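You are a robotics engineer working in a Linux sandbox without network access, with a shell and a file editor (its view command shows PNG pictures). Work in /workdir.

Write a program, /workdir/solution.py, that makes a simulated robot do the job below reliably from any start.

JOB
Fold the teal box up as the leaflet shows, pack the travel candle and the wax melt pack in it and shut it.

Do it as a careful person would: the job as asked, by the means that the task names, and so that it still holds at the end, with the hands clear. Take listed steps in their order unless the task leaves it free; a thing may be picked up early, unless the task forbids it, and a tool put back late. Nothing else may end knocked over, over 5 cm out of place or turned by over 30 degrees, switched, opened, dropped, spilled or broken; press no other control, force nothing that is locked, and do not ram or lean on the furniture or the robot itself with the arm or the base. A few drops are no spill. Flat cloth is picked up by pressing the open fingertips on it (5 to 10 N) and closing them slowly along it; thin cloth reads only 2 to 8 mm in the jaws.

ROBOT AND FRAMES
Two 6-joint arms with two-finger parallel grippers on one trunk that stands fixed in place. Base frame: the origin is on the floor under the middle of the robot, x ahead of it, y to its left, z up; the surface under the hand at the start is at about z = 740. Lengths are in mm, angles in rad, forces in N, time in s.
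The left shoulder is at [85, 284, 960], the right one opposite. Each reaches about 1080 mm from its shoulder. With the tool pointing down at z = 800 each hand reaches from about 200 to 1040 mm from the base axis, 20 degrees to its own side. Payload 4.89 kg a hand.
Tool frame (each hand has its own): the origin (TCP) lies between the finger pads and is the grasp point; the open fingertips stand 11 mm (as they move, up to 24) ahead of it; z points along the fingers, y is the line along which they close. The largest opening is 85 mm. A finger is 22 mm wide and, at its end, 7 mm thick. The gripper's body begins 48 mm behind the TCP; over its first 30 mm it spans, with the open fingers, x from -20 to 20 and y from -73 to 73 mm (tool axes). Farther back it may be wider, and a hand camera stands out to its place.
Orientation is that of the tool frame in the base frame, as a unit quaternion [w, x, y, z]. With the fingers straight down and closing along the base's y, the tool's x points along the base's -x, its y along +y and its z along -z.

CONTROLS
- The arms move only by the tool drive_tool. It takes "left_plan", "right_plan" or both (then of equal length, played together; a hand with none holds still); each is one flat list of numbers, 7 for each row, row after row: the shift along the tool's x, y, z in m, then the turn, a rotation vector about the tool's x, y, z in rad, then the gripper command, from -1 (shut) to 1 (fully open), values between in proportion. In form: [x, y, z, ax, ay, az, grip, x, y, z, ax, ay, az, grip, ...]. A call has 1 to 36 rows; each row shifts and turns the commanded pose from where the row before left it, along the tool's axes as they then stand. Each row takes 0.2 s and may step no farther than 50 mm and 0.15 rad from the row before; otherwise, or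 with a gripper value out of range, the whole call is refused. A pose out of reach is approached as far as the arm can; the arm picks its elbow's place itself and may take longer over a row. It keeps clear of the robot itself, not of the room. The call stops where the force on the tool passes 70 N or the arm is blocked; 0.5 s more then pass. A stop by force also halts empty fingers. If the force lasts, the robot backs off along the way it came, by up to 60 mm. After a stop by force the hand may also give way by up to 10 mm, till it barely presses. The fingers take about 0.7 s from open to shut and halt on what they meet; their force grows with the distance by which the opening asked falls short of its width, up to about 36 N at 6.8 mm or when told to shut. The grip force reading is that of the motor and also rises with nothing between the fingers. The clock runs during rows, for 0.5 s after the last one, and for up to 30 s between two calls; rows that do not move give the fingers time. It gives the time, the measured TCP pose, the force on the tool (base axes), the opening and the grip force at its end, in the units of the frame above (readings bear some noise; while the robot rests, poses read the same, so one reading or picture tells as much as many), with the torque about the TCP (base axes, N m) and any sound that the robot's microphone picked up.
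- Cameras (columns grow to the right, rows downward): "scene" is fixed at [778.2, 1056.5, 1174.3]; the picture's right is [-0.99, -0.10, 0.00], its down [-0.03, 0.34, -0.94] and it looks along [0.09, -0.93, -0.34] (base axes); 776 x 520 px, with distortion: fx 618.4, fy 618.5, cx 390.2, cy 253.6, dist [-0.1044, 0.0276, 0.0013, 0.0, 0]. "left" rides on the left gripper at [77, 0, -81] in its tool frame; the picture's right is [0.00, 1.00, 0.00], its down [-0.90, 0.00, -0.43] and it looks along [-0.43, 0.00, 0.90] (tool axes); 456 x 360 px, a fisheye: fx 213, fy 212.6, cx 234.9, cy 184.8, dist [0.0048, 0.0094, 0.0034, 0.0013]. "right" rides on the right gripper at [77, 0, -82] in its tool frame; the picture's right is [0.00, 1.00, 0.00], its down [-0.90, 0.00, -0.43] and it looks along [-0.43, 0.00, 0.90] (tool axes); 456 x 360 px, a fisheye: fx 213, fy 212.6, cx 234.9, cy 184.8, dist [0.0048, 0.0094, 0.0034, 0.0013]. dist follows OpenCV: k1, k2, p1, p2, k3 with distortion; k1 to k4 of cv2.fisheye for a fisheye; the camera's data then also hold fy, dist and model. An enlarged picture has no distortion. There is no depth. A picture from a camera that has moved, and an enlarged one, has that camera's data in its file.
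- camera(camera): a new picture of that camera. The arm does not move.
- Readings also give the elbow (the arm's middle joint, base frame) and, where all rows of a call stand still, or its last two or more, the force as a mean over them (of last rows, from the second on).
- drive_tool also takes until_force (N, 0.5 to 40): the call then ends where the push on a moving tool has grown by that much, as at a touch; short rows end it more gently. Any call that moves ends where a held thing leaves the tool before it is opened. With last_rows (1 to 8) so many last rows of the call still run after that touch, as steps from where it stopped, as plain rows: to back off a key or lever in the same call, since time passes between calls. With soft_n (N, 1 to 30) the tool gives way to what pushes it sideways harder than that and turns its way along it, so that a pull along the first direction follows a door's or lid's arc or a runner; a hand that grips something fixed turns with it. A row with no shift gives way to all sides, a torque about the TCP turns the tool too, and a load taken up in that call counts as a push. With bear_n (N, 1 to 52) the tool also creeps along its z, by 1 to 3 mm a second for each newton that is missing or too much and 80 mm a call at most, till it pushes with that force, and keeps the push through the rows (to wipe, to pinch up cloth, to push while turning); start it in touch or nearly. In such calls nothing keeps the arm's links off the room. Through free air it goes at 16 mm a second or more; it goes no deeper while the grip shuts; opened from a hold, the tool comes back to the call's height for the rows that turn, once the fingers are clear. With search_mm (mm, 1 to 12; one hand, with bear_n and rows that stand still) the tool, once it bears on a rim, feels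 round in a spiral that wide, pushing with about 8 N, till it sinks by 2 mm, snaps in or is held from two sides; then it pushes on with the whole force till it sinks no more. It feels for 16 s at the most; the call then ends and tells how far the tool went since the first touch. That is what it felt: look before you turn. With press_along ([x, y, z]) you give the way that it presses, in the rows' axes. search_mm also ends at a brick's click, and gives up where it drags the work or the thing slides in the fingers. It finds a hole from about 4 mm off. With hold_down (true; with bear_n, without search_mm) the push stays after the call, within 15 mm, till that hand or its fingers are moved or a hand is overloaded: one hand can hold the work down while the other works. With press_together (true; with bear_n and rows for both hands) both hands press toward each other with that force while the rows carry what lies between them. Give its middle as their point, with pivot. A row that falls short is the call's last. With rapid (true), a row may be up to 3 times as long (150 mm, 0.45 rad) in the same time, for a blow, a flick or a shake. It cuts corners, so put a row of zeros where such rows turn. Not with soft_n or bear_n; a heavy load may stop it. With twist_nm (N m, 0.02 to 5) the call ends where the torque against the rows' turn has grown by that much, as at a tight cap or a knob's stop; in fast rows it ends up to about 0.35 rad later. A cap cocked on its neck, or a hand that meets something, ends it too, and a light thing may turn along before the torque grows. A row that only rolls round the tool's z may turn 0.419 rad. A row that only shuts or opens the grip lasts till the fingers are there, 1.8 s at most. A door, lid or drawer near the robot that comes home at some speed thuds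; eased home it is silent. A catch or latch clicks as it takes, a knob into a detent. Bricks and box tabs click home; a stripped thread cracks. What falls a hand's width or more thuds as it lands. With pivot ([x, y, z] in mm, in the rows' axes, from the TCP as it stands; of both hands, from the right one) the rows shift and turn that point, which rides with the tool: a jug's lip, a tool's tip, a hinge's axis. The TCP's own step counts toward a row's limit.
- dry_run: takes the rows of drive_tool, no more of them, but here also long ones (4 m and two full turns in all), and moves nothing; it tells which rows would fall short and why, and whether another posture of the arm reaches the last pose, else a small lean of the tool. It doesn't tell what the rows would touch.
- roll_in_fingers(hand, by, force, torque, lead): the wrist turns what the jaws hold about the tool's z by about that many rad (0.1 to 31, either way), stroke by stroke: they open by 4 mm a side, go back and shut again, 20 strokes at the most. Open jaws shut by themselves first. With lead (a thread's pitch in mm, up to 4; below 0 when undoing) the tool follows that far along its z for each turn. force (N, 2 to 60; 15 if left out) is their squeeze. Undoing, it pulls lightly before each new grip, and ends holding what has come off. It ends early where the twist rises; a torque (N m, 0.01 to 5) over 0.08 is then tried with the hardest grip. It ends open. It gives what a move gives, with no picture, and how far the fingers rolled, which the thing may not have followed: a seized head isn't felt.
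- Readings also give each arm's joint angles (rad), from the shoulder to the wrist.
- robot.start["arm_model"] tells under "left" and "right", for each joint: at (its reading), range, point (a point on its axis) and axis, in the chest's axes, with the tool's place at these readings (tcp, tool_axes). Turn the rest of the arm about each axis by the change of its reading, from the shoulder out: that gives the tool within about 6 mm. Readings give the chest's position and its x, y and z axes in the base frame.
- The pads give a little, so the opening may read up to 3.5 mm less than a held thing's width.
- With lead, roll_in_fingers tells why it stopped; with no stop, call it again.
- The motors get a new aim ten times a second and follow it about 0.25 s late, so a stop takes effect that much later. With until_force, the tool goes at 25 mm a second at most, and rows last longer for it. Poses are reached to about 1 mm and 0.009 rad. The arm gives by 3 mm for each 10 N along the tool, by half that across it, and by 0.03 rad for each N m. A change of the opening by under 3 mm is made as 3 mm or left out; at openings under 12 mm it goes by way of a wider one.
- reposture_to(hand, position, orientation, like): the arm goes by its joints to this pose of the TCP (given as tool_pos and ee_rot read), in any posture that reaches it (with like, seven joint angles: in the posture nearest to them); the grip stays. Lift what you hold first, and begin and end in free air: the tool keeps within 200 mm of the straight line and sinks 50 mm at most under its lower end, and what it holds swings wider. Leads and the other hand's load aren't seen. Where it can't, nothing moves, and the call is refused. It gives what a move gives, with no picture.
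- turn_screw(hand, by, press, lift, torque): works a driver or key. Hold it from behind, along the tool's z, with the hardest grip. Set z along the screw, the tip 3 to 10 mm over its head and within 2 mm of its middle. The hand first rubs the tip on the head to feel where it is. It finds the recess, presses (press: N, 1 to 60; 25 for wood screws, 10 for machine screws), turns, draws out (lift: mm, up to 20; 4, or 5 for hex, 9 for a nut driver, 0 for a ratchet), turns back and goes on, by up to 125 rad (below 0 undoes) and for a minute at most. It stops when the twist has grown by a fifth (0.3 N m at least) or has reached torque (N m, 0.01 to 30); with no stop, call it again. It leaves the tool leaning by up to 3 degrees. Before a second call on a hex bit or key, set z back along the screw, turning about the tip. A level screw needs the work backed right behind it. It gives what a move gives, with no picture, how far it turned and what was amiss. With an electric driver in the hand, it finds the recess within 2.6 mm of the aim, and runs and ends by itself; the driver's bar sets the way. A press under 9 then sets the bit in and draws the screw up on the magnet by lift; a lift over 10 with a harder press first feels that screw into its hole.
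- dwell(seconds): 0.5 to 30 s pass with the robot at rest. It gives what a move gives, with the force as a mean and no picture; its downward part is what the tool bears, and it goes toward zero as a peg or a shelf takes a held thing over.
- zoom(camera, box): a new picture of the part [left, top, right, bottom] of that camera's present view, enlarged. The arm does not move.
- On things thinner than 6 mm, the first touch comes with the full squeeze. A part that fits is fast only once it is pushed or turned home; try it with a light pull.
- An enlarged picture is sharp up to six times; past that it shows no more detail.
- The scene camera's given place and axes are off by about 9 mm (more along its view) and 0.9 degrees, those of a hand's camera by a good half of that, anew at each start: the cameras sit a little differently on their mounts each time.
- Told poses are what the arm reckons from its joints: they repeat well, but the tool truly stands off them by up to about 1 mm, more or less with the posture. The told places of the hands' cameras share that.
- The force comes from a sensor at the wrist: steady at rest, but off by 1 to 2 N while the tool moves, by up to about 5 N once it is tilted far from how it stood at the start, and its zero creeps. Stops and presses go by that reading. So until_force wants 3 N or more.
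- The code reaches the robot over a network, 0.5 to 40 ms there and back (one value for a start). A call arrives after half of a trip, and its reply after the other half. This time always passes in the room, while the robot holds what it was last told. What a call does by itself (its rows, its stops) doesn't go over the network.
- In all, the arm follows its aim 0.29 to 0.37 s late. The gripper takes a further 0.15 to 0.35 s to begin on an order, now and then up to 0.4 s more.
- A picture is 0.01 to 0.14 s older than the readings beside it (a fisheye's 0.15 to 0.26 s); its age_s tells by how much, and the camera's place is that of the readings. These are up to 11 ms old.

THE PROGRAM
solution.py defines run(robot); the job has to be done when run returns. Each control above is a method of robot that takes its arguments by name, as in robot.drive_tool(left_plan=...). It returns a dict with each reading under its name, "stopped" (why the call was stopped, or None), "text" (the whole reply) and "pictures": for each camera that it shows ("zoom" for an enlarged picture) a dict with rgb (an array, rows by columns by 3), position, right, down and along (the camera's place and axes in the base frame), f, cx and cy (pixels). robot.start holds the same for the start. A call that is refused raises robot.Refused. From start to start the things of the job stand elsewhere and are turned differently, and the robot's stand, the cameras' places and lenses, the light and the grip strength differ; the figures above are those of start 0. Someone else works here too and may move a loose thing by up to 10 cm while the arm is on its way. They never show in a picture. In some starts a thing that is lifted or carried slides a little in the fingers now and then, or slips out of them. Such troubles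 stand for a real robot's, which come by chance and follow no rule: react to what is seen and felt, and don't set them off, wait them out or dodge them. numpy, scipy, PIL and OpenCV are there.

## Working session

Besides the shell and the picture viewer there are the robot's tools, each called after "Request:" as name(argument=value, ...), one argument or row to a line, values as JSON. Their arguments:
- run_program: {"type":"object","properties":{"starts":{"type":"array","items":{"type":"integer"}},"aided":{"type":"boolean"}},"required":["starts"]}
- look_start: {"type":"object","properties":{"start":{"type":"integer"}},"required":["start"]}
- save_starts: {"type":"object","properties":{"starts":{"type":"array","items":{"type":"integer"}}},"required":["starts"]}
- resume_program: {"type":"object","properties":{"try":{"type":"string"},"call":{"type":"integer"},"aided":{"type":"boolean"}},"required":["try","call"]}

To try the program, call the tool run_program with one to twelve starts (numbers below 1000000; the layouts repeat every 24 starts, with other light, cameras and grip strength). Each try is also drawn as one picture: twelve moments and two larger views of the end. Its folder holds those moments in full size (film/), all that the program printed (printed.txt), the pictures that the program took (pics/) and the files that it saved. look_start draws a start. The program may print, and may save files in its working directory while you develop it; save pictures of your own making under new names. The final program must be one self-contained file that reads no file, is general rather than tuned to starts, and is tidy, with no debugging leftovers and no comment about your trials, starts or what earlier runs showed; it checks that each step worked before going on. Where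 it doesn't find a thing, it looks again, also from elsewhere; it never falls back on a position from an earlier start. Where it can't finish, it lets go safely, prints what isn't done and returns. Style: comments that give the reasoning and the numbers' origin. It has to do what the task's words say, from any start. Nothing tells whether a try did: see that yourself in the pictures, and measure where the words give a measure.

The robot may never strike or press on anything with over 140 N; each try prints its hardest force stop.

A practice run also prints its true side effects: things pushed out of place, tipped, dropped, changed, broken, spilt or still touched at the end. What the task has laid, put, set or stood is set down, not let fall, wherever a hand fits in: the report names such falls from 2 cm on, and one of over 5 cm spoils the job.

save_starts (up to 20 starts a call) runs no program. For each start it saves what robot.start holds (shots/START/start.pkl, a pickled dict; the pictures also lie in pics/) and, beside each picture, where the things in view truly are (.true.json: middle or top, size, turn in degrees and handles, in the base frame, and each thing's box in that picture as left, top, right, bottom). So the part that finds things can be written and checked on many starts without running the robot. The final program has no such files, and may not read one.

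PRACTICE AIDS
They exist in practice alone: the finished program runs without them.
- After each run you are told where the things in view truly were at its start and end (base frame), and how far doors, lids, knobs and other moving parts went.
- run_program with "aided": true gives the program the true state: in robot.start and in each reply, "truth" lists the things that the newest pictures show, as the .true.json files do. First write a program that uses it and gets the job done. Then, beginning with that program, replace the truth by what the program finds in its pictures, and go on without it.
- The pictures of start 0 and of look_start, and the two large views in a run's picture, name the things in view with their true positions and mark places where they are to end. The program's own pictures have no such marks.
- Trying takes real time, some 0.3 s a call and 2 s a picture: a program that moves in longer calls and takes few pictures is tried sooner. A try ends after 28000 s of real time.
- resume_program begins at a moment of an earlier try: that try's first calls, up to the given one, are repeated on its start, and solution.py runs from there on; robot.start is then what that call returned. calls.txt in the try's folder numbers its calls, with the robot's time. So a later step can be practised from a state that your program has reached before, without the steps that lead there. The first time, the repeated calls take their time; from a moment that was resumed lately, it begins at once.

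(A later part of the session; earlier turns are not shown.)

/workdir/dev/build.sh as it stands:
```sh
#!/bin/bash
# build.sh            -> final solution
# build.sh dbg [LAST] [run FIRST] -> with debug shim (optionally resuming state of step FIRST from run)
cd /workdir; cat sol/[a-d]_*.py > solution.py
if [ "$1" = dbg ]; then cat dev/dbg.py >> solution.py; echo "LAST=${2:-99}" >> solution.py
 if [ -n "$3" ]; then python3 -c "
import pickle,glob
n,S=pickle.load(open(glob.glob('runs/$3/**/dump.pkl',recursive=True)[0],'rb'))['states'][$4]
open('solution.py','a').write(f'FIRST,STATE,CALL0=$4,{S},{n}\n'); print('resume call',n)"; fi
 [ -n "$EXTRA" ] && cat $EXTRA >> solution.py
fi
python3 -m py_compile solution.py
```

Request:
resume_program(
  try="060_start128",
  call=35,
  aided=true,
)

```text
start 128: the program ran to its end; ended at 86 s after 35 calls; force stops 0; side effects: none; picture: runs/073_start128/film.png
truly, at the start (base frame, mm): teal box middle [676.0, 20.0, 741.0], turned -153.0 degrees; travel candle middle [1004.0, 14.0, 754.0], turned 24.0 degrees; teal box inside top [677.0, 18.0, 743.0], turned -153.0 degrees; wax melt pack middle [667.0, -294.0, 751.0], turned 96.0 degrees; teal box inner wall middle [617.0, 138.0, 741.0], turned to 0.0 degrees (shut 90.0, open 0.0); teal box wall top middle [627.0, 117.0, 741.0], turned to -0.0 degrees (shut 90.0, open 0.0); teal box front wall middle [638.0, 95.0, 741.0], turned to -0.0 degrees (shut 90.0, open 0.0); teal box left front ear middle [728.0, 143.0, 741.0], turned to -0.0 degrees (shut 90.0, open 0.0); teal box right front ear middle [546.0, 51.0, 741.0], turned to -0.0 degrees (shut 90.0, open 0.0); teal box left side middle [768.0, 66.0, 741.0], turned to 0.0 degrees (shut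 90.0, open 0.0); teal box right side middle [585.0, -26.0, 741.0], turned to 0.0 degrees (shut 90.0, open 0.0); teal box right lid wing middle [670.0, -171.0, 741.0], turned to 0.0 degrees (shut 90.0, open 0.0); teal box lid flap middle [785.0, -193.0, 741.0], turned to 0.0 degrees (shut 90.0, open 0.0); teal box back wall middle [715.0, -56.0, 741.0], turned to -0.0 degrees (shut 90.0, open 0.0); teal box left back ear middle [805.0, -9.0, 741.0], turned to 0.0 degrees (shut 90.0, open 0.0); teal box right back ear middle [624.0, -101.0, 741.0], turned to 0.0 degrees (shut 90.0, open 0.0)
truly, at the end (base frame, mm): teal box middle [676.0, 20.0, 741.0], turned -153.0 degrees; travel candle middle [646.0, 339.0, 754.0], turned 22.0 degrees; teal box inside top [677.0, 18.0, 743.0], turned -153.0 degrees; wax melt pack middle [640.0, -341.0, 751.0], turned 96.0 degrees; teal box right lid wing middle [670.0, -171.0, 741.0], turned to 0.0 degrees (shut 90.0, open 0.0); teal box inner wall middle [617.0, 138.0, 741.0], turned to 0.0 degrees (shut 90.0, open 0.0); teal box wall top middle [627.0, 117.0, 741.0], turned to -0.0 degrees (shut 90.0, open 0.0); teal box right back ear middle [624.0, -101.0, 741.0], turned to 0.0 degrees (shut 90.0, open 0.0); teal box left front ear middle [728.0, 143.0, 741.0], turned to -0.0 degrees (shut 90.0, open 0.0); teal box lid flap middle [785.0, -193.0, 741.0], turned to 0.0 degrees (shut 90.0, open 0.0); teal box front wall middle [638.0, 95.0, 741.0], turned to -0.0 degrees (shut 90.0, open 0.0); teal box lid middle [751.0, -127.0, 741.0], turned to -0.0 degrees (shut 90.0, open 0.0); teal box right front ear middle [546.0, 51.0, 741.0], turned to -0.0 degrees (shut 90.0, open 0.0); teal box back wall middle [715.0, -56.0, 741.0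], turned to -0.0 degrees (shut 90.0, open 0.0); teal box right side middle [585.0, -26.0, 741.0], turned to 0.0 degrees (shut 90.0, open 0.0); teal box left side middle [768.0, 66.0, 741.0], turned to 0.0 degrees (shut 90.0, open 0.0)
truly, parts that move: teal box inner wall turns from 90 (shut) to 0 (open) degrees: 0 at the start, 0 to 0 on the way, 0 at the end; teal box wall top turns from 90 (shut) to 0 (open) degrees: -0 at the start, -0 to -0 on the way, -0 at the end; teal box front wall turns from 90 (shut) to 0 (open) degrees: -0 at the start, -0 to -0 on the way, -0 at the end; teal box left front ear turns from 90 (shut) to 0 (open) degrees: -0 at the start, -0 to -0 on the way, -0 at the end; teal box right front ear turns from 90 (shut) to 0 (open) degrees: -0 at the start, -0 to -0 on the way, -0 at the end; teal box left side turns from 90 (shut) to 0 (open) degrees: 0 at the start, 0 to 0 on the way, 0 at the end; teal box right side turns from 90 (shut) to 0 (open) degrees: 0 at the start, 0 to 0 on the way, 0 at the end; teal box right lid wing turns from 90 (shut) to 0 (open) degrees: 0 at the start, 0 to 0 on the way, 0 at the end
0.0 mm and 0.087 rad; no clear posture reaches the last pose 
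   dry right hand would fall short: row 1, 2 (row 1: joint 3 at its end (1 is at the shoulder); short by 132.0 mm and 0.087 rad; no clear posture reaches the last pose
   dry left hand would fall short: row 1, 2 (row 1: joint 3 at its end (1 is at the shoulder); short by 60.0 mm and 0.07 rad; no clear posture reaches the last pose fr
   dry right hand would fall short: row 1, 2 (row 1: joint 3 at its end (1 is at the shoulder); short by 73.0 mm and 0.07 rad; no clear posture reaches the last pose f
   dry left hand would fall short: row 1, 2 (row 1: joint 3 at its end (1 is at the shoulder); short by 19.0 mm and 0.017 rad; no clear posture reaches the last pose f
   dry right hand would fall short: row 1, 2 (row 1: joint 3 at its end (1 is at the shoulder); short by 31.0 mm and 0.035 rad; no clear posture reaches the last pose 
   dry left hand would fall short: row 2 (row 2: joint 3 at its end (1 is at the shoulder); short by 65.0 mm and 0.0 rad; no clear posture reaches the last pose from h
   dry right hand would fall short: row 1, 2 (row 1: joint 3 at its end (1 is at the shoulder); short by 8.0 mm and 0.017 rad; no clear posture reaches the last pose f
   c58 t64 L(-332,175,139)w78 F(-1,-0,2) R(236,274,200)w0 F(0,-0,-0) box(676,20,-153) t(-344,184,14) w(196,305,11) ff0,28
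   c60 t65 L(-333,174,64)w78 F(-0,0,3) R(236,273,200)w0 F(0,-0,-0) box(676,20,-153) t(-344,184,14) w(196,305,11) ff0,28
   c61 t67 L(-333,174,18)w78 F(-1,0,2) R(236,273,200)w0 F(-0,-0,-1) box(676,20,-153) t(-344,184,14) w(196,305,11) ff0,28
   c62 t70 L(-336,178,13)w51 F(-1,0,2) R(236,273,200)w0 F(0,0,-0) box(676,20,-153) t(-343,186,14) w(196,305,11) ff18,28
   c62 picked travel candle left w51.2 F17.7 lean45
   c64 t77 L(-111,-306,53)w51 F(-1,-0,2) R(236,273,200)w0 F(0,0,-0) box(676,20,-153) t(-118,-298,53) w(196,305,11) ff17,28
   c65 t79 L(-111,-306,14)w51 F(-1,0,4) R(236,273,200)w0 F(1,-0,-1) box(676,20,-153) t(-118,-298,14) w(196,305,11) ff17,29
   c66 t81 L(-110,-307,15)w61 F(-1,0,3) R(236,273,200)w0 F(1,-1,-1) box(676,20,-153) t(-118,-298,14) w(196,305,11) ff0,28
   c67 t83 L(-109,-307,135)w61 F(-1,0,2) R(236,273,200)w0 F(1,-0,0) box(676,20,-153) t(-118,-298,14) w(196,305,11) ff0,28
   c70 t86 L(-65,-315,200)w0 F(1,-0,-0) R(236,273,200)w0 F(0,-0,-0) box(676,20,-153) t(-118,-298,14) w(196,305,11) ff30,28
   c70 items tra[639.0, 338.0] err[-7.0, -1.0] z14 wax[640.0, -341.0] err[-0.0, 0.0],0 z11
## done c70 t86 real38
```

```bash
cd /workdir; dev/build.sh; cp solution.py dev/old/final_v4.py; md5sum solution.py; python3 -m pyflakes solution.py 2>/dev/null
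```

```text
0431958679fc4aab58726201552e9230  solution.py
```

Request:
run_program(
  starts=[135,136,137,138,139,140,141,142,143,144,145,146],
)

```text
start 135: the program ran to its end; ended at 748 s after 387 calls; force stops 0; side effects: none; picture: runs/074_start135/film.png
truly, at the start (base frame, mm): teal box middle [735.0, -130.0, 741.0], turned -105.0 degrees; travel candle middle [817.0, 123.0, 754.0], turned 78.0 degrees; teal box inside top [737.0, -131.0, 743.0], turned -105.0 degrees; wax melt pack middle [739.0, -315.0, 751.0], turned -130.0 degrees; teal box right front ear middle [625.0, -207.0, 741.0], turned to -0.0 degrees (shut 90.0, open 0.0); teal box right side middle [709.0, -229.0, 741.0], turned to 0.0 degrees (shut 90.0, open 0.0); teal box left front ear middle [678.0, -10.0, 741.0], turned to -0.0 degrees (shut 90.0, open 0.0); teal box left side middle [761.0, -32.0, 741.0], turned to 0.0 degrees (shut 90.0, open 0.0); teal box right back ear middle [790.0, -250.0, 741.0], turned to 0.0 degrees (shut 90.0, open 0.0); teal box front wall middle [653.0, -109.0, 741.0], turned to -0.0 degrees (shut 90.0, open 0.0); teal box wall top middle [630.0, -103.0, 741.0], turned to -0.0 degrees (shut 90.0, open 0.0); teal box inner wall middle [607.0, -97.0, 741.0], turned to 0.0 degrees (shut 90.0, open 0.0); teal box left back ear middle [842.0, -54.0, 741.0], turned to 0.0 degrees (shut 90.0, open 0.0); teal box back wall middle [817.0, -152.0, 741.0], turned to -0.0 degrees (shut 90.0, open 0.0); teal box right lid wing middle [873.0, -262.0, 741.0], turned to 0.0 degrees (shut 90.0, open 0.0); teal box left lid wing middle [920.0, -84.0, 741.0], turned to 0.0 degrees (shut 90.0, open 0.0)
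truly, at the end (base frame, mm): teal box middle [652.0, -31.0, 741.0], turned 0.0 degrees; teal box inside top [652.0, -30.0, 743.0], turned 0.0 degrees; teal box wall top middle [652.0, -92.0, 783.0], turned to 89.4 degrees (shut 90.0, open 0.0); teal box front wall middle [652.0, -96.0, 762.0], turned to 89.2 degrees (shut 90.0, open 0.0); teal box lid flap middle [652.0, -84.0, 772.0], turned to 88.2 degrees (shut 90.0, open 0.0); teal box left lid wing middle [576.0, -27.0, 770.0], turned to 92.6 degrees (shut 90.0, open 0.0); teal box lid middle [652.0, -24.0, 785.0], turned to 90.5 degrees (shut 90.0, open 0.0); teal box left side middle [570.0, -31.0, 762.0], turned to 89.1 degrees (shut 90.0, open 0.0); teal box left back ear middle [593.0, 30.0, 762.0], turned to 89.2 degrees (shut 90.0, open 0.0); teal box back wall middle [652.0, 34.0, 762.0], turned to 86.6 degrees (shut 90.0, open 0.0); teal box right side middle [734.0, -31.0, 762.0], turned to 89.1 degrees (shut 90.0, open 0.0)
truly, parts that move: teal box right front ear turns from 90 (shut) to 0 (open) degrees: -0 at the start, -35.9 to 155.1 on the way, 89.5 at the end; teal box right side turns from 90 (shut) to 0 (open) degrees: 0 at the start, 0 to 148.4 on the way, 89.1 at the end; teal box left front ear turns from 90 (shut) to 0 (open) degrees: -0 at the start, -40.5 to 153.5 on the way, 89.5 at the end; teal box left side turns from 90 (shut) to 0 (open) degrees: 0 at the start, 0 to 149.6 on the way, 89.1 at the end; teal box right back ear turns from 90 (shut) to 0 (open) degrees: 0 at the start, -35.9 to 154 on the way, 89.2 at the end; teal box front wall turns from 90 (shut) to 0 (open) degrees: -0 at the start, -0.1 to 90.8 on the way, 89.2 at the end; teal box wall top turns from 90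 (shut) to 0 (open) degrees: -0 at the start, -0 to 99 on the way, 89.4 at the end; teal box inner wall turns from 90 (shut) to 0 (open) degrees: 0 at the start, 0 to 107.9 on the way, 89.6 at the end
The travel candle slipped out of the fingers
The box is folded, packed and shut.

start 136: the program ran to its end; ended at 829 s after 431 calls; force stops 0; side effects: none; picture: runs/074_start136/film.png
truly, at the start (base frame, mm): teal box middle [830.0, 32.0, 741.0], turned 60.0 degrees; travel candle middle [926.0, 209.0, 754.0], turned 43.0 degrees; teal box inside top [828.0, 33.0, 743.0], turned 60.0 degrees; wax melt pack middle [785.0, -204.0, 751.0], turned 12.0 degrees; teal box right lid wing middle [731.0, 195.0, 741.0], turned to 0.0 degrees (shut 90.0, open 0.0); teal box lid flap middle [622.0, 151.0, 741.0], turned to 0.0 degrees (shut 90.0, open 0.0); teal box lid middle [687.0, 114.0, 741.0], turned to -0.0 degrees (shut 90.0, open 0.0); teal box right back ear middle [808.0, 163.0, 741.0], turned to 0.0 degrees (shut 90.0, open 0.0); teal box back wall middle [756.0, 75.0, 741.0], turned to -0.0 degrees (shut 90.0, open 0.0); teal box left lid wing middle [639.0, 35.0, 741.0], turned to 0.0 degrees (shut 90.0, open 0.0); teal box left back ear middle [706.0, -14.0, 741.0], turned to 0.0 degrees (shut 90.0, open 0.0); teal box left side middle [779.0, -56.0, 741.0], turned to 0.0 degrees (shut 90.0, open 0.0); teal box right side middle [881.0, 121.0, 741.0], turned to 0.0 degrees (shut 90.0, open 0.0); teal box left front ear middle [854.0, -99.0, 741.0], turned to -0.0 degrees (shut 90.0, open 0.0)
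truly, at the end (base frame, mm): teal box middle [651.0, -29.0, 741.0], turned 0.0 degrees; teal box inside top [651.0, -27.0, 743.0], turned 0.0 degrees; teal box wall top middle [651.0, -90.0, 782.0], turned to 92.5 degrees (shut 90.0, open 0.0); teal box front wall middle [651.0, -93.0, 762.0], turned to 89.3 degrees (shut 90.0, open 0.0); teal box lid flap middle [651.0, -81.0, 770.0], turned to 87.4 degrees (shut 90.0, open 0.0); teal box back wall middle [651.0, 37.0, 762.0], turned to 86.8 degrees (shut 90.0, open 0.0); teal box lid middle [651.0, -21.0, 784.0], turned to 91.5 degrees (shut 90.0, open 0.0); teal box left lid wing middle [575.0, -24.0, 769.0], turned to 94.2 degrees (shut 90.0, open 0.0); teal box left side middle [569.0, -29.0, 762.0], turned to 89.7 degrees (shut 90.0, open 0.0); teal box right side middle [732.0, -29.0, 762.0], turned to 90.7 degrees (shut 90.0, open 0.0)
truly, parts that move: teal box right lid wing turns from 90 (shut) to 0 (open) degrees: 0 at the start, 0 to 159.8 on the way, 92.6 at the end; teal box lid flap turns from 90 (shut) to 0 (open) degrees: 0 at the start, 0 to 100.1 on the way, 87.4 at the end; teal box lid turns from 90 (shut) to 0 (open) degrees: -0 at the start, -1.9 to 91.5 on the way, 91.5 at the end; teal box right back ear turns from 90 (shut) to 0 (open) degrees: 0 at the start, -67.5 to 156.3 on the way, 89.3 at the end; teal box back wall turns from 90 (shut) to 0 (open) degrees: -0 at the start, -0.2 to 90.7 on the way, 86.8 at the end; teal box left lid wing turns from 90 (shut) to 0 (open) degrees: 0 at the start, 0 to 162.4 on the way, 94.2 at the end; teal box left back ear turns from 90 (shut) to 0 (open) degrees: 0 at the start, -32.7 to 154.6 on the way, 89.3 at the end; teal box left side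 turns from 90 (shut) to 0 (open) degrees: 0 at the start, 0 to 147.7 on the way, 89.7 at the end
The wax melt pack slipped out of the fingers
The box is folded, packed and shut.

start 137: the program ran to its end; ended at 726 s after 376 calls; force stops 0; side effects: none; picture: runs/074_start137/film.png
truly, at the start (base frame, mm): teal box middle [759.0, 154.0, 741.0], turned -127.0 degrees; travel candle middle [942.0, 380.0, 754.0], turned -87.0 degrees; teal box inside top [761.0, 153.0, 743.0], turned -127.0 degrees; wax melt pack middle [945.0, -148.0, 751.0], turned 101.0 degrees; teal box right back ear middle [765.0, 22.0, 741.0], turned to 0.0 degrees (shut 90.0, open 0.0); teal box right side middle [698.0, 73.0, 741.0], turned to 0.0 degrees (shut 90.0, open 0.0); teal box right lid wing middle [837.0, -20.0, 741.0], turned to 0.0 degrees (shut 90.0, open 0.0); teal box right front ear middle [629.0, 125.0, 741.0], turned to -0.0 degrees (shut 90.0, open 0.0); teal box back wall middle [827.0, 103.0, 741.0], turned to -0.0 degrees (shut 90.0, open 0.0); teal box lid middle [890.0, 55.0, 741.0], turned to -0.0 degrees (shut 90.0, open 0.0)
truly, at the end (base frame, mm): teal box inside top [697.0, -26.0, 743.0], turned 0.0 degrees; teal box wall top middle [696.0, -88.0, 782.0], turned to 92.5 degrees (shut 90.0, open 0.0); teal box front wall middle [696.0, -92.0, 762.0], turned to 89.3 degrees (shut 90.0, open 0.0); teal box lid flap middle [696.0, -80.0, 770.0], turned to 87.4 degrees (shut 90.0, open 0.0); teal box back wall middle [697.0, 38.0, 762.0], turned to 86.8 degrees (shut 90.0, open 0.0); teal box lid middle [697.0, -20.0, 784.0], turned to 91.6 degrees (shut 90.0, open 0.0); teal box left lid wing middle [620.0, -23.0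, 769.0], turned to 92.5 degrees (shut 90.0, open 0.0); teal box left side middle [615.0, -27.0, 762.0], turned to 89.6 degrees (shut 90.0, open 0.0); teal box right side middle [778.0, -28.0, 762.0], turned to 90.6 degrees (shut 90.0, open 0.0)
truly, parts that move: teal box right back ear turns from 90 (shut) to 0 (open) degrees: 0 at the start, -68.1 to 157.4 on the way, 89.3 at the end; teal box right side turns from 90 (shut) to 0 (open) degrees: 0 at the start, 0 to 157.4 on the way, 90.6 at the end; teal box right lid wing turns from 90 (shut) to 0 (open) degrees: 0 at the start, 0 to 160.7 on the way, 93.2 at the end; teal box right front ear turns from 90 (shut) to 0 (open) degrees: -0 at the start, -68.1 to 151.8 on the way, 89.5 at the end; teal box back wall turns from 90 (shut) to 0 (open) degrees: -0 at the start, -0.2 to 90.6 on the way, 86.8 at the end; teal box lid turns from 90 (shut) to 0 (open) degrees: -0 at the start, -2 to 91.6 on the way, 91.6 at the end; teal box left front ear turns from 90 (shut) to 0 (open) degrees: -0 at the start, -33.5 to 156.4 on the way, 89.5 at the end; teal box front wall turns from 90 (shut) to 0 (open) degrees: -0 at the start, -0 to 90.8 on the way, 89.3 at the end
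The box is folded, packed and shut.

start 138: the program ran to its end; ended at 737 s after 384 calls; force stops 0; side effects: none; picture: runs/074_start138/film.png
truly, at the start (base frame, mm): teal box middle [713.0, 0.0, 741.0], turned -154.0 degrees; travel candle middle [932.0, 168.0, 754.0], turned -4.0 degrees; teal box inside top [714.0, -1.0, 743.0], turned -154.0 degrees; wax melt pack middle [967.0, 31.0, 751.0], turned -104.0 degrees; teal box right lid wing middle [704.0, -190.0, 741.0], turned to 0.0 degrees (shut 90.0, open 0.0); teal box lid flap middle [818.0, -215.0, 741.0], turned to 0.0 degrees (shut 90.0, open 0.0); teal box lid middle [786.0, -147.0, 741.0], turned to -0.0 degrees (shut 90.0, open 0.0); teal box right back ear middle [659.0, -120.0, 741.0], turned to 0.0 degrees (shut 90.0, open 0.0); teal box back wall middle [751.0, -76.0, 741.0], turned to -0.0 degrees (shut 90.0, open 0.0); teal box left lid wing middle [869.0, -109.0, 741.0], turned to 0.0 degrees (shut 90.0, open 0.0); teal box right side middle [622.0, -45.0, 741.0], turned to 0.0 degrees (shut 90.0, open 0.0); teal box inner wall middle [655.0, 119.0, 741.0], turned to 0.0 degrees (shut 90.0, open 0.0); teal box left front ear middle [767.0, 123.0, 741.0], turned to -0.0 degrees (shut 90.0, open 0.0); teal box wall top middle [666.0, 98.0, 741.0], turned to -0.0 degrees (shut 90.0, open 0.0); teal box front wall middle [676.0, 76.0, 741.0], turned to -0.0 degrees (shut 90.0, open 0.0); teal box left back ear middle [842.0, -30.0, 741.0], turned to 0.0 degrees (shut 90.0, open 0.0)
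truly, at the end (base frame, mm): teal box inside top [700.0, -29.0, 743.0], turned 0.0 degrees; teal box wall top middle [700.0, -92.0, 782.0], turned to 92.5 degrees (shut 90.0, open 0.0); teal box front wall middle [700.0, -95.0, 762.0], turned to 89.3 degrees (shut 90.0, open 0.0); teal box lid flap middle [700.0, -83.0, 770.0], turned to 87.5 degrees (shut 90.0, open 0.0); teal box lid middle [700.0, -23.0, 784.0], turned to 91.4 degrees (shut 90.0, open 0.0); teal box left lid wing middle [624.0, -27.0, 769.0], turned to 92.1 degrees (shut 90.0, open 0.0); teal box left side middle [618.0, -31.0, 762.0], turned to 89.6 degrees (shut 90.0, open 0.0); teal box back wall middle [700.0, 35.0, 762.0], turned to 86.7 degrees (shut 90.0, open 0.0); teal box right side middle [782.0, -31.0, 762.0], turned to 89.6 degrees (shut 90.0, open 0.0)
truly, parts that move: teal box right lid wing turns from 90 (shut) to 0 (open) degrees: 0 at the start, 0 to 158 on the way, 91 at the end; teal box lid flap turns from 90 (shut) to 0 (open) degrees: 0 at the start, 0 to 101.1 on the way, 87.5 at the end; teal box lid turns from 90 (shut) to 0 (open) degrees: -0 at the start, -2 to 91.4 on the way, 91.4 at the end; teal box right back ear turns from 90 (shut) to 0 (open) degrees: 0 at the start, -41.2 to 154.6 on the way, 89.3 at the end; teal box back wall turns from 90 (shut) to 0 (open) degrees: -0 at the start, -0.4 to 90.6 on the way, 86.7 at the end; teal box left lid wing turns from 90 (shut) to 0 (open) degrees: 0 at the start, 0 to 159.5 on the way, 92.1 at the end; teal box right side turns from 90 (shut) to 0 (open) degrees: 0 at the start, 0 to 149.8 on the way, 89.6 at the end; teal box inner wall turns from 90 (shut) to 0 (open) degrees: 0 at the start, 0 to 108.2 on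 the way, 86.5 at the end
The box is folded, packed and shut.

start 139: the program ran to its end; ended at 720 s after 373 calls; force stops 0; side effects: none; picture: runs/074_start139/film.png
truly, at the start (base frame, mm): teal box middle [720.0, -17.0, 741.0], turned -99.0 degrees; travel candle middle [789.0, 356.0, 754.0], turned 40.0 degrees; teal box inside top [722.0, -18.0, 743.0], turned -99.0 degrees; wax melt pack middle [746.0, -217.0, 751.0], turned -139.0 degrees; teal box right front ear middle [618.0, -105.0, 741.0], turned to -0.0 degrees (shut 90.0, open 0.0); teal box right side middle [704.0, -118.0, 741.0], turned to 0.0 degrees (shut 90.0, open 0.0); teal box inner wall middle [589.0, 3.0, 741.0], turned to 0.0 degrees (shut 90.0, open 0.0); teal box wall top middle [613.0, 0.0, 741.0], turned to -0.0 degrees (shut 90.0, open 0.0); teal box front wall middle [636.0, -4.0, 741.0], turned to -0.0 degrees (shut 90.0, open 0.0); teal box right back ear middle [787.0, -131.0, 741.0], turned to 0.0 degrees (shut 90.0, open 0.0); teal box left front ear middle [651.0, 97.0, 741.0], turned to -0.0 degrees (shut 90.0, open 0.0); teal box back wall middle [804.0, -31.0, 741.0], turned to -0.0 degrees (shut 90.0, open 0.0); teal box left side middle [736.0, 83.0, 741.0], turned to 0.0 degrees (shut 90.0, open 0.0); teal box right lid wing middle [870.0, -135.0, 741.0], turned to 0.0 degrees (shut 90.0, open 0.0); leaflet middle [1055.0, 306.0, 873.0], turned -93.0 degrees; teal box left back ear middle [819.0, 70.0, 741.0], turned to 0.0 degrees (shut 90.0, open 0.0)
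truly, at the end (base frame, mm): teal box middle [601.0, -29.0, 741.0], turned 0.0 degrees; teal box inside top [601.0, -27.0, 743.0], turned 0.0 degrees; teal box wall top middle [601.0, -90.0, 783.0], turned to 89.8 degrees (shut 90.0, open 0.0); teal box front wall middle [601.0, -93.0, 762.0], turned to 89.2 degrees (shut 90.0, open 0.0); teal box lid flap middle [601.0, -81.0, 770.0], turned to 87.6 degrees (shut 90.0, open 0.0); teal box inner wall middle [601.0, -86.0, 762.0], turned to 89.2 degrees (shut 90.0, open 0.0); teal box back wall middle [601.0, 37.0, 762.0], turned to 86.7 degrees (shut 90.0, open 0.0); teal box lid middle [601.0, -21.0, 785.0], turned to 91.3 degrees (shut 90.0, open 0.0); teal box left lid wing middle [525.0, -24.0, 770.0], turned to 94.4 degrees (shut 90.0, open 0.0); teal box left side middle [519.0, -29.0, 762.0], turned to 89.2 degrees (shut 90.0, open 0.0); teal box right side middle [682.0, -29.0, 762.0], turned to 90.2 degrees (shut 90.0, open 0.0)
truly, parts that move: teal box right front ear turns from 90 (shut) to 0 (open) degrees: -0 at the start, -57.7 to 155.1 on the way, 89.5 at the end; teal box right side turns from 90 (shut) to 0 (open) degrees: 0 at the start, 0 to 154.3 on the way, 90.2 at the end; teal box inner wall turns from 90 (shut) to 0 (open) degrees: 0 at the start, 0 to 108.6 on the way, 89.2 at the end; teal box wall top turns from 90 (shut) to 0 (open) degrees: -0 at the start, -0 to 98.3 on the way, 89.8 at the end; teal box front wall turns from 90 (shut) to 0 (open) degrees: -0 at the start, -0.2 to 90.8 on the way, 89.2 at the end; teal box right back ear turns from 90 (shut) to 0 (open) degrees: 0 at the start, -57.6 to 156.1 on the way, 89.3 at the end; teal box left front ear turns from 90 (shut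) to 0 (open) degrees: -0 at the start, -36.4 to 156.7 on the way, 89.5 at the end; teal box back wall turns from 90 (shut) to 0 (open) degrees: -0 at the start, -0.3 to 90.6 on the way, 86.7 at the end
The box is folded, packed and shut.

start 140: the program ran to its end; ended at 740 s after 392 calls; force stops 0; side effects: none; picture: runs/074_start140/film.png
truly, at the start (base frame, mm): teal box middle [776.0, -45.0, 741.0], turned -12.0 degrees; travel candle middle [940.0, -46.0, 754.0], turned -27.0 degrees; teal box inside top [776.0, -43.0, 743.0], turned -12.0 degrees; wax melt pack middle [950.0, -335.0, 751.0], turned -42.0 degrees; teal box left lid wing middle [720.0, 137.0, 741.0], turned to 0.0 degrees (shut 90.0, open 0.0); teal box lid flap middle [825.0, 189.0, 741.0], turned to 0.0 degrees (shut 90.0, open 0.0); teal box left back ear middle [693.0, 58.0, 741.0], turned to 0.0 degrees (shut 90.0, open 0.0); teal box lid middle [810.0, 116.0, 741.0], turned to -0.0 degrees (shut 90.0, open 0.0); teal box left front ear middle [658.0, -108.0, 741.0], turned to -0.0 degrees (shut 90.0, open 0.0); teal box inner wall middle [748.0, -174.0, 741.0], turned to 0.0 degrees (shut 90.0, open 0.0); teal box back wall middle [793.0, 38.0, 741.0], turned to -0.0 degrees (shut 90.0, open 0.0); teal box wall top middle [753.0, -151.0, 741.0], turned to -0.0 degrees (shut 90.0, open 0.0); teal box left side middle [676.0, -24.0, 741.0], turned to 0.0 degrees (shut 90.0, open 0.0); teal box front wall middle [758.0, -128.0, 741.0], turned to -0.0 degrees (shut 90.0, open 0.0); teal box right lid wing middle [900.0, 99.0, 741.0], turned to 0.0 degrees (shut 90.0, open 0.0); teal box right back ear middle [893.0, 16.0, 741.0], turned to 0.0 degrees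 (shut 90.0, open 0.0)
truly, at the end (base frame, mm): teal box middle [697.0, -32.0, 741.0], turned 0.0 degrees; teal box inside top [697.0, -30.0, 743.0], turned 0.0 degrees; teal box wall top middle [697.0, -93.0, 782.0], turned to 92.2 degrees (shut 90.0, open 0.0); teal box front wall middle [697.0, -96.0, 762.0], turned to 89.3 degrees (shut 90.0, open 0.0); teal box lid flap middle [697.0, -85.0, 770.0], turned to 87.5 degrees (shut 90.0, open 0.0); teal box lid middle [697.0, -25.0, 784.0], turned to 91.4 degrees (shut 90.0, open 0.0); teal box left lid wing middle [621.0, -28.0, 769.0], turned to 91.9 degrees (shut 90.0, open 0.0); teal box left back ear middle [639.0, 29.0, 762.0], turned to 89.3 degrees (shut 90.0, open 0.0); teal box left side middle [616.0, -32.0, 762.0], turned to 89.6 degrees (shut 90.0, open 0.0); teal box back wall middle [697.0, 33.0, 762.0], turned to 86.7 degrees (shut 90.0, open 0.0); teal box right side middle [779.0, -32.0, 762.0], turned to 89.6 degrees (shut 90.0, open 0.0)
truly, parts that move: teal box left lid wing turns from 90 (shut) to 0 (open) degrees: 0 at the start, 0 to 158.9 on the way, 91.9 at the end; teal box lid flap turns from 90 (shut) to 0 (open) degrees: 0 at the start, 0 to 98.9 on the way, 87.5 at the end; teal box left back ear turns from 90 (shut) to 0 (open) degrees: 0 at the start, -37.9 to 156 on the way, 89.3 at the end; teal box lid turns from 90 (shut) to 0 (open) degrees: -0 at the start, -2 to 91.4 on the way, 91.4 at the end; teal box left front ear turns from 90 (shut) to 0 (open) degrees: -0 at the start, -38 to 156.1 on the way, 89.5 at the end; teal box inner wall turns from 90 (shut) to 0 (open) degrees: 0 at the start, 0 to 108.6 on the way, 86.8 at the end; teal box back wall turns from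 90 (shut) to 0 (open) degrees: -0 at the start, -0.2 to 90.6 on the way, 86.7 at the end; teal box wall top turns from 90 (shut) to 0 (open) degrees: -0 at the start, -0 to 98.4 on the way, 92.2 at the end
The box is folded, packed and shut.

start 141: the program ran to its end; ended at 740 s after 374 calls; force stops 0; side effects: none; picture: runs/074_start141/film.png
truly, at the start (base frame, mm): teal box middle [719.0, -193.0, 741.0], turned -81.0 degrees; travel candle middle [808.0, 87.0, 754.0], turned -140.0 degrees; teal box inside top [721.0, -193.0, 743.0], turned -81.0 degrees; wax melt pack middle [910.0, -343.0, 751.0], turned -166.0 degrees; teal box right front ear middle [649.0, -307.0, 741.0], turned to -0.0 degrees (shut 90.0, open 0.0); teal box inner wall middle [589.0, -213.0, 741.0], turned to 0.0 degrees (shut 90.0, open 0.0); teal box wall top middle [612.0, -210.0, 741.0], turned to -0.0 degrees (shut 90.0, open 0.0); teal box front wall middle [635.0, -206.0, 741.0], turned to -0.0 degrees (shut 90.0, open 0.0); teal box right side middle [735.0, -294.0, 741.0], turned to 0.0 degrees (shut 90.0, open 0.0); teal box left front ear middle [618.0, -105.0, 741.0], turned to -0.0 degrees (shut 90.0, open 0.0); teal box left side middle [703.0, -92.0, 741.0], turned to 0.0 degrees (shut 90.0, open 0.0); teal box right back ear middle [818.0, -281.0, 741.0], turned to 0.0 degrees (shut 90.0, open 0.0); teal box left back ear middle [787.0, -79.0, 741.0], turned to 0.0 degrees (shut 90.0, open 0.0)
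truly, at the end (base frame, mm): teal box inside top [651.0, -29.0, 743.0], turned 0.0 degrees; teal box wall top middle [651.0, -92.0, 782.0], turned to 93.0 degrees (shut 90.0, open 0.0); teal box front wall middle [651.0, -95.0, 762.0], turned to 89.3 degrees (shut 90.0, open 0.0); teal box lid flap middle [651.0, -83.0, 770.0], turned to 87.6 degrees (shut 90.0, open 0.0); teal box lid middle [651.0, -23.0, 785.0], turned to 91.3 degrees (shut 90.0, open 0.0); teal box left lid wing middle [574.0, -26.0, 770.0], turned to 90.1 degrees (shut 90.0, open 0.0); teal box left side middle [570.0, -30.0, 762.0], turned to 90.4 degrees (shut 90.0, open 0.0); teal box back wall middle [651.0, 35.0, 762.0], turned to 86.7 degrees (shut 90.0, open 0.0); teal box right side middle [733.0, -31.0, 762.0], turned to 89.7 degrees (shut 90.0, open 0.0); leaflet middle [968.0, 371.0, 873.0], turned -87.0 degrees
truly, parts that move: teal box right front ear turns from 90 (shut) to 0 (open) degrees: -0 at the start, -51 to 155.3 on the way, 89.5 at the end; teal box inner wall turns from 90 (shut) to 0 (open) degrees: 0 at the start, 0 to 107.8 on the way, 86 at the end; teal box wall top turns from 90 (shut) to 0 (open) degrees: -0 at the start, -0 to 98.7 on the way, 93 at the end; teal box front wall turns from 90 (shut) to 0 (open) degrees: -0 at the start, -0 to 90.8 on the way, 89.3 at the end; teal box right side turns from 90 (shut) to 0 (open) degrees: 0 at the start, 0 to 152.4 on the way, 89.7 at the end; teal box left front ear turns from 90 (shut) to 0 (open) degrees: -0 at the start, -58 to 154.3 on the way, 89.5 at the end; teal box left side turns from 90 (shut) to 0 (open) degrees: 0 at the start, 0 to 154.4 on the way, 90.4 at the end; teal box right back ear turns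 from 90 (shut) to 0 (open) degrees: 0 at the start, -51 to 153.9 on the way, 89.3 at the end
The box is folded, packed and shut.

start 142: the program ran to its end; ended at 711 s after 360 calls; force stops 0; side effects: none; picture: runs/074_start142/film.png
truly, at the start (base frame, mm): teal box middle [750.0, -101.0, 741.0], turned -49.0 degrees; travel candle middle [614.0, 104.0, 754.0], turned -86.0 degrees; teal box inside top [751.0, -99.0, 743.0], turned -49.0 degrees; wax melt pack middle [712.0, -354.0, 751.0], turned 98.0 degrees; teal box inner wall middle [650.0, -187.0, 741.0], turned to 0.0 degrees (shut 90.0, open 0.0); teal box wall top middle [668.0, -172.0, 741.0], turned to -0.0 degrees (shut 90.0, open 0.0); teal box right front ear middle [752.0, -234.0, 741.0], turned to -0.0 degrees (shut 90.0, open 0.0); teal box front wall middle [686.0, -156.0, 741.0], turned to -0.0 degrees (shut 90.0, open 0.0); teal box left side middle [683.0, -23.0, 741.0], turned to 0.0 degrees (shut 90.0, open 0.0); teal box left front ear middle [618.0, -80.0, 741.0], turned to -0.0 degrees (shut 90.0, open 0.0); teal box left back ear middle [746.0, 31.0, 741.0], turned to 0.0 degrees (shut 90.0, open 0.0); teal box right side middle [817.0, -178.0, 741.0], turned to 0.0 degrees (shut 90.0, open 0.0); teal box left lid wing middle [815.0, 78.0, 741.0], turned to 0.0 degrees (shut 90.0, open 0.0); teal box back wall middle [814.0, -45.0, 741.0], turned to -0.0 degrees (shut 90.0, open 0.0); teal box right back ear middle [880.0, -122.0, 741.0], turned to 0.0 degrees (shut 90.0, open 0.0)
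truly, at the end (base frame, mm): teal box inside top [651.0, -30.0, 743.0], turned 0.0 degrees; teal box wall top middle [651.0, -93.0, 782.0], turned to 92.2 degrees (shut 90.0, open 0.0); teal box front wall middle [651.0, -96.0, 762.0], turned to 89.3 degrees (shut 90.0, open 0.0); teal box lid flap middle [651.0, -85.0, 769.0], turned to 87.1 degrees (shut 90.0, open 0.0); teal box inner wall middle [651.0, -89.0, 762.0], turned to 86.8 degrees (shut 90.0, open 0.0); teal box lid middle [651.0, -25.0, 784.0], turned to 92.0 degrees (shut 90.0, open 0.0); teal box left lid wing middle [574.0, -28.0, 769.0], turned to 91.0 degrees (shut 90.0, open 0.0); teal box left side middle [569.0, -33.0, 762.0], turned to 90.6 degrees (shut 90.0, open 0.0); teal box back wall middle [650.0, 33.0, 762.0], turned to 86.8 degrees (shut 90.0, open 0.0); teal box right lid wing middle [727.0, -27.0, 769.0], turned to 93.2 degrees (shut 90.0, open 0.0); teal box right side middle [732.0, -32.0, 762.0], turned to 89.6 degrees (shut 90.0, open 0.0)
truly, parts that move: teal box inner wall turns from 90 (shut) to 0 (open) degrees: 0 at the start, 0 to 108.3 on the way, 86.8 at the end; teal box wall top turns from 90 (shut) to 0 (open) degrees: -0 at the start, -0 to 98.5 on the way, 92.2 at the end; teal box right front ear turns from 90 (shut) to 0 (open) degrees: -0 at the start, -36.1 to 154.6 on the way, 89.5 at the end; teal box front wall turns from 90 (shut) to 0 (open) degrees: -0 at the start, -0.1 to 90.8 on the way, 89.3 at the end; teal box left side turns from 90 (shut) to 0 (open) degrees: 0 at the start, 0 to 156.6 on the way, 90.6 at the end; teal box left front ear turns from 90 (shut) to 0 (open) degrees: -0 at the start, -65.4 to 152.8 on the way, 89.5 at the end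; teal box left back ear turns from 90 (shut) to 0 (open) degrees: 0 at the start, -65.4 to 155.4 on the way, 89.3 at the end; teal box right side turns from 90 (shut) to 0 (open) degrees: 0 at the start, 0 to 148.5 on the way, 89.6 at the end
The box is folded, packed and shut.

start 143: the program ran to its end; ended at 776 s after 400 calls; force stops 0; side effects: none; picture: runs/074_start143/film.png
truly, at the start (base frame, mm): teal box middle [716.0, -115.0, 741.0], turned -83.0 degrees; travel candle middle [922.0, 155.0, 754.0], turned 26.0 degrees; teal box inside top [717.0, -115.0, 743.0], turned -83.0 degrees; wax melt pack middle [853.0, -262.0, 751.0], turned 161.0 degrees
truly, at the end (base frame, mm): teal box middle [649.0, -30.0, 741.0], turned 0.0 degrees; teal box inside top [649.0, -28.0, 743.0], turned 0.0 degrees; teal box wall top middle [650.0, -91.0, 782.0], turned to 93.1 degrees (shut 90.0, open 0.0); teal box front wall middle [650.0, -94.0, 762.0], turned to 89.3 degrees (shut 90.0, open 0.0); teal box lid flap middle [650.0, -83.0, 770.0], turned to 87.5 degrees (shut 90.0, open 0.0); teal box lid middle [649.0, -23.0, 784.0], turned to 91.3 degrees (shut 90.0, open 0.0); teal box left lid wing middle [573.0, -26.0, 769.0], turned to 90.6 degrees (shut 90.0, open 0.0); teal box left side middle [568.0, -30.0, 762.0], turned to 89.7 degrees (shut 90.0, open 0.0); teal box back wall middle [649.0, 35.0, 762.0], turned to 86.7 degrees (shut 90.0, open 0.0); teal box right side middle [731.0, -30.0, 762.0], turned to 90.4 degrees (shut 90.0, open 0.0)
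truly, parts that move: teal box right side turns from 90 (shut) to 0 (open) degrees: 0 at the start, 0 to 155.6 on the way, 90.4 at the end; teal box right back ear turns from 90 (shut) to 0 (open) degrees: 0 at the start, -62 to 154.7 on the way, 89.3 at the end; teal box right front ear turns from 90 (shut) to 0 (open) degrees: -0 at the start, -62 to 154.2 on the way, 89.5 at the end; teal box back wall turns from 90 (shut) to 0 (open) degrees: -0 at the start, -0.3 to 90.6 on the way, 86.7 at the end; teal box front wall turns from 90 (shut) to 0 (open) degrees: -0 at the start, -0 to 90.8 on the way, 89.3 at the end; teal box right lid wing turns from 90 (shut) to 0 (open) degrees: 0 at the start, 0 to 158.3 on the way, 91.6 at the end; teal box wall top turns from 90 (shut) to 0 (open) degrees: -0 at the start, -0 to 98.6 on the way, 93.1 at the end; teal box inner wall turns from 90 (shut) to 0 (open) degrees: 0 at the start, 0 to 108.4 on the way, 85.9 at the end
The wax melt pack slipped out of the fingers
The box is folded, packed and shut.

start 144: the program ran to its end; ended at 809 s after 421 calls; force stops 0; side effects: none; picture: runs/074_start144/film.png
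truly, at the start (base frame, mm): teal box middle [783.0, 195.0, 741.0], turned 68.0 degrees; travel candle middle [912.0, 409.0, 754.0], turned 38.0 degrees; teal box inside top [781.0, 196.0, 743.0], turned 68.0 degrees; wax melt pack middle [905.0, -80.0, 751.0], turned -58.0 degrees; teal box lid flap middle [561.0, 285.0, 741.0], turned to -0.0 degrees (shut 90.0, open 0.0); teal box right lid wing middle [662.0, 343.0, 741.0], turned to 0.0 degrees (shut 90.0, open 0.0); teal box lid middle [630.0, 257.0, 741.0], turned to -0.0 degrees (shut 90.0, open 0.0); teal box left lid wing middle [594.0, 172.0, 741.0], turned to 0.0 degrees (shut 90.0, open 0.0); teal box back wall middle [704.0, 227.0, 741.0], turned to -0.0 degrees (shut 90.0, open 0.0); teal box right back ear middle [743.0, 321.0, 741.0], turned to 0.0 degrees (shut 90.0, open 0.0)
truly, at the end (base frame, mm): teal box inside top [696.0, -27.0, 743.0], turned 0.0 degrees; teal box wall top middle [695.0, -90.0, 782.0], turned to 92.7 degrees (shut 90.0, open 0.0); teal box front wall middle [695.0, -93.0, 762.0], turned to 89.3 degrees (shut 90.0, open 0.0); teal box lid flap middle [696.0, -81.0, 769.0], turned to 87.2 degrees (shut 90.0, open 0.0); teal box inner wall middle [695.0, -86.0, 762.0], turned to 86.3 degrees (shut 90.0, open 0.0); teal box back wall middle [696.0, 37.0, 762.0], turned to 86.8 degrees (shut 90.0, open 0.0); teal box lid middle [696.0, -21.0, 784.0], turned to 91.9 degrees (shut 90.0, open 0.0); teal box left lid wing middle [620.0, -24.0, 769.0], turned to 94.9 degrees (shut 90.0, open 0.0); teal box left side middle [614.0, -28.0, 762.0], turned to 89.7 degrees (shut 90.0, open 0.0); teal box right side middle [777.0, -29.0, 762.0], turned to 89.7 degrees (shut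 90.0, open 0.0)
truly, parts that move: teal box lid flap turns from 90 (shut) to 0 (open) degrees: -0 at the start, -0 to 98.6 on the way, 87.2 at the end; teal box right lid wing turns from 90 (shut) to 0 (open) degrees: 0 at the start, 0 to 153.2 on the way, 88.6 at the end; teal box lid turns from 90 (shut) to 0 (open) degrees: -0 at the start, -2 to 91.9 on the way, 91.9 at the end; teal box left lid wing turns from 90 (shut) to 0 (open) degrees: 0 at the start, 0 to 163.6 on the way, 94.9 at the end; teal box back wall turns from 90 (shut) to 0 (open) degrees: -0 at the start, -0.2 to 90.6 on the way, 86.8 at the end; teal box right back ear turns from 90 (shut) to 0 (open) degrees: 0 at the start, -51.4 to 154.3 on the way, 89.3 at the end; teal box right side turns from 90 (shut) to 0 (open) degrees: 0 at the start, 0 to 152.5 on the way, 89.7 at the end; teal box left back ear turns from 90 (shut) to 0 (open) degrees: 0 at the start, -41.1 to 153.7 on the way, 89.3 at the end
The box is folded, packed and shut.

start 145: the program ran to its end; ended at 784 s after 475 calls; force stops 0; side effects: none; picture: runs/074_start145/film.png
truly, at the start (base frame, mm): teal box middle [758.0, 51.0, 741.0], turned 20.0 degrees; travel candle middle [919.0, 281.0, 754.0], turned -113.0 degrees; teal box inside top [758.0, 52.0, 743.0], turned 20.0 degrees; wax melt pack middle [1036.0, 7.0, 751.0], turned -150.0 degrees; teal box left lid wing middle [614.0, 175.0, 741.0], turned to 0.0 degrees (shut 90.0, open 0.0); teal box lid flap middle [675.0, 275.0, 741.0], turned to 0.0 degrees (shut 90.0, open 0.0); teal box left front ear middle [693.0, -66.0, 741.0], turned to -0.0 degrees (shut 90.0, open 0.0); teal box left back ear middle [634.0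, 94.0, 741.0], turned to 0.0 degrees (shut 90.0, open 0.0); teal box lid middle [701.0, 205.0, 741.0], turned to -0.0 degrees (shut 90.0, open 0.0); teal box left side middle [663.0, 15.0, 741.0], turned to 0.0 degrees (shut 90.0, open 0.0); teal box back wall middle [729.0, 130.0, 741.0], turned to -0.0 degrees (shut 90.0, open 0.0); teal box wall top middle [796.0, -51.0, 741.0], turned to -0.0 degrees (shut 90.0, open 0.0); teal box front wall middle [788.0, -29.0, 741.0], turned to -0.0 degrees (shut 90.0, open 0.0); teal box inner wall middle [805.0, -73.0, 741.0], turned to 0.0 degrees (shut 90.0, open 0.0); teal box right lid wing middle [786.0, 239.0, 741.0], turned to 0.0 degrees (shut 90.0, open 0.0); teal box right back ear middle [824.0, 165.0, 741.0], turned to 0.0 degrees (shut 90.0, open 0.0)
truly, at the end (base frame, mm): teal box middle [697.0, -28.0, 741.0], turned 0.0 degrees; teal box inside top [697.0, -26.0, 743.0], turned 0.0 degrees; teal box wall top middle [697.0, -89.0, 782.0], turned to 93.0 degrees (shut 90.0, open 0.0); teal box front wall middle [697.0, -92.0, 762.0], turned to 89.3 degrees (shut 90.0, open 0.0); teal box lid flap middle [697.0, -81.0, 774.0], turned to 88.5 degrees (shut 90.0, open 0.0); teal box back wall middle [697.0, 37.0, 762.0], turned to 86.6 degrees (shut 90.0, open 0.0); teal box lid middle [697.0, -21.0, 786.0], turned to 89.9 degrees (shut 90.0, open 0.0); teal box left lid wing middle [620.0, -24.0, 771.0], turned to 92.1 degrees (shut 90.0, open 0.0); teal box left side middle [615.0, -28.0, 762.0], turned to 89.7 degrees (shut 90.0, open 0.0); teal box right side middle [778.0, -28.0, 762.0], turned to 90.4 degrees (shut 90.0, open 0.0)
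truly, parts that move: teal box left lid wing turns from 90 (shut) to 0 (open) degrees: 0 at the start, 0 to 159.2 on the way, 92.1 at the end; teal box lid flap turns from 90 (shut) to 0 (open) degrees: 0 at the start, 0 to 98.1 on the way, 88.5 at the end; teal box left front ear turns from 90 (shut) to 0 (open) degrees: -0 at the start, -50.2 to 154.2 on the way, 89.5 at the end; teal box left back ear turns from 90 (shut) to 0 (open) degrees: 0 at the start, -50.2 to 154.7 on the way, 89.3 at the end; teal box lid turns from 90 (shut) to 0 (open) degrees: -0 at the start, -2 to 89.9 on the way, 89.9 at the end; teal box left side turns from 90 (shut) to 0 (open) degrees: 0 at the start, 0 to 152.2 on the way, 89.7 at the end; teal box back wall turns from 90 (shut) to 0 (open) degrees: -0 at the start, -0.4 to 90.7 on the way, 86.6 at the end; teal box wall top turns from 90 (shut) to 0 (open) degrees: -0 at the start, -0 to 98.9 on the way, 93 at the end
The box is folded, packed and shut.

start 146: the program ran to its end; ended at 750 s after 373 calls; force stops 0; side effects: none; picture: runs/074_start146/film.png
truly, at the start (base frame, mm): teal box middle [777.0, -17.0, 741.0], turned -107.0 degrees; travel candle middle [902.0, 254.0, 754.0], turned -113.0 degrees; teal box inside top [779.0, -17.0, 743.0], turned -107.0 degrees; wax melt pack middle [869.0, -218.0, 751.0], turned 143.0 degrees
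truly, at the end (base frame, mm): teal box inside top [698.0, -27.0, 743.0], turned 0.0 degrees; teal box wall top middle [698.0, -90.0, 782.0], turned to 91.8 degrees (shut 90.0, open 0.0); teal box front wall middle [698.0, -93.0, 762.0], turned to 89.3 degrees (shut 90.0, open 0.0); teal box lid flap middle [698.0, -81.0, 768.0], turned to 86.7 degrees (shut 90.0, open 0.0); teal box inner wall middle [698.0, -86.0, 762.0], turned to 87.3 degrees (shut 90.0, open 0.0); teal box back wall middle [698.0, 37.0, 762.0], turned to 86.8 degrees (shut 90.0, open 0.0); teal box lid middle [698.0, -21.0, 783.0], turned to 92.5 degrees (shut 90.0, open 0.0); teal box left side middle [617.0, -29.0, 762.0], turned to 89.5 degrees (shut 90.0, open 0.0); teal box left lid wing middle [621.0, -24.0, 768.0], turned to 90.2 degrees (shut 90.0, open 0.0); teal box right side middle [780.0, -29.0, 762.0], turned to 89.5 degrees (shut 90.0, open 0.0)
truly, parts that move: teal box right side turns from 90 (shut) to 0 (open) degrees: 0 at the start, 0 to 152.6 on the way, 89.5 at the end; teal box right back ear turns from 90 (shut) to 0 (open) degrees: 0 at the start, -51.8 to 154.8 on the way, 89.3 at the end; teal box left front ear turns from 90 (shut) to 0 (open) degrees: -0 at the start, -48.8 to 155.9 on the way, 89.5 at the end; teal box right front ear turns from 90 (shut) to 0 (open) degrees: -0 at the start, -51.8 to 155.4 on the way, 89.5 at the end; teal box left side turns from 90 (shut) to 0 (open) degrees: 0 at the start, 0 to 151.9 on the way, 89.5 at the end; teal box right lid wing turns from 90 (shut) to 0 (open) degrees: 0 at the start, 0 to 154.2 on the way, 88.8 at the end; teal box back wall turns from 90 (shut) to 0 (open) degrees: -0 at the start, -0.2 to 90.6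 on the way, 86.8 at the end; teal box left back ear turns from 90 (shut) to 0 (open) degrees: 0 at the start, -48.8 to 155.3 on the way, 89.3 at the end
The box is folded, packed and shut.
```

```bash
cd /workdir && md5sum solution.py dev/old/final_v4.py && cat dev/verify.py && python3 dev/verify.py 074 && ls -la pics/sheet.png
```

```text
0431958679fc4aab58726201552e9230  solution.py
0431958679fc4aab58726201552e9230  dev/old/final_v4.py
"""per try: the last look into the box, and the last scene moment"""
import sys,glob,json,os,cv2,numpy as np
ims=[]
for run in sorted(glob.glob(f'/workdir/runs/{sys.argv[1]}_*')):
    best=None
    for f in sorted(glob.glob(run+'/pics/*_left.json')):
        d=json.load(open(f))
        if abs(d['position'][1])<20 and 975<d['position'][2]<995 and d['along'][0]>.4: best=f
    a=cv2.imread(best[:-4]+'png')[25:165,130:340] if best else np.zeros((140,210,3),np.uint8)
    last=sorted(glob.glob(run+'/pics/*_right.png'))[-1]; b=cv2.imread(last)[70:260,300:456]; b=cv2.resize(b,(115,140))
    im=np.hstack([a,b]); cv2.putText(im,run.split('start')[-1],(2,14),0,.5,(0,0,255),2); ims.append(im)
while len(ims)%4: ims.append(ims[0]*0)
cv2.imwrite('/workdir/pics/sheet.png',np.vstack([np.hstack(ims[i:i+4]) for i in range(0,len(ims),4)]))
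-rw-r--r-- 1 agent agent 825905 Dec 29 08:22 pics/sheet.png
```

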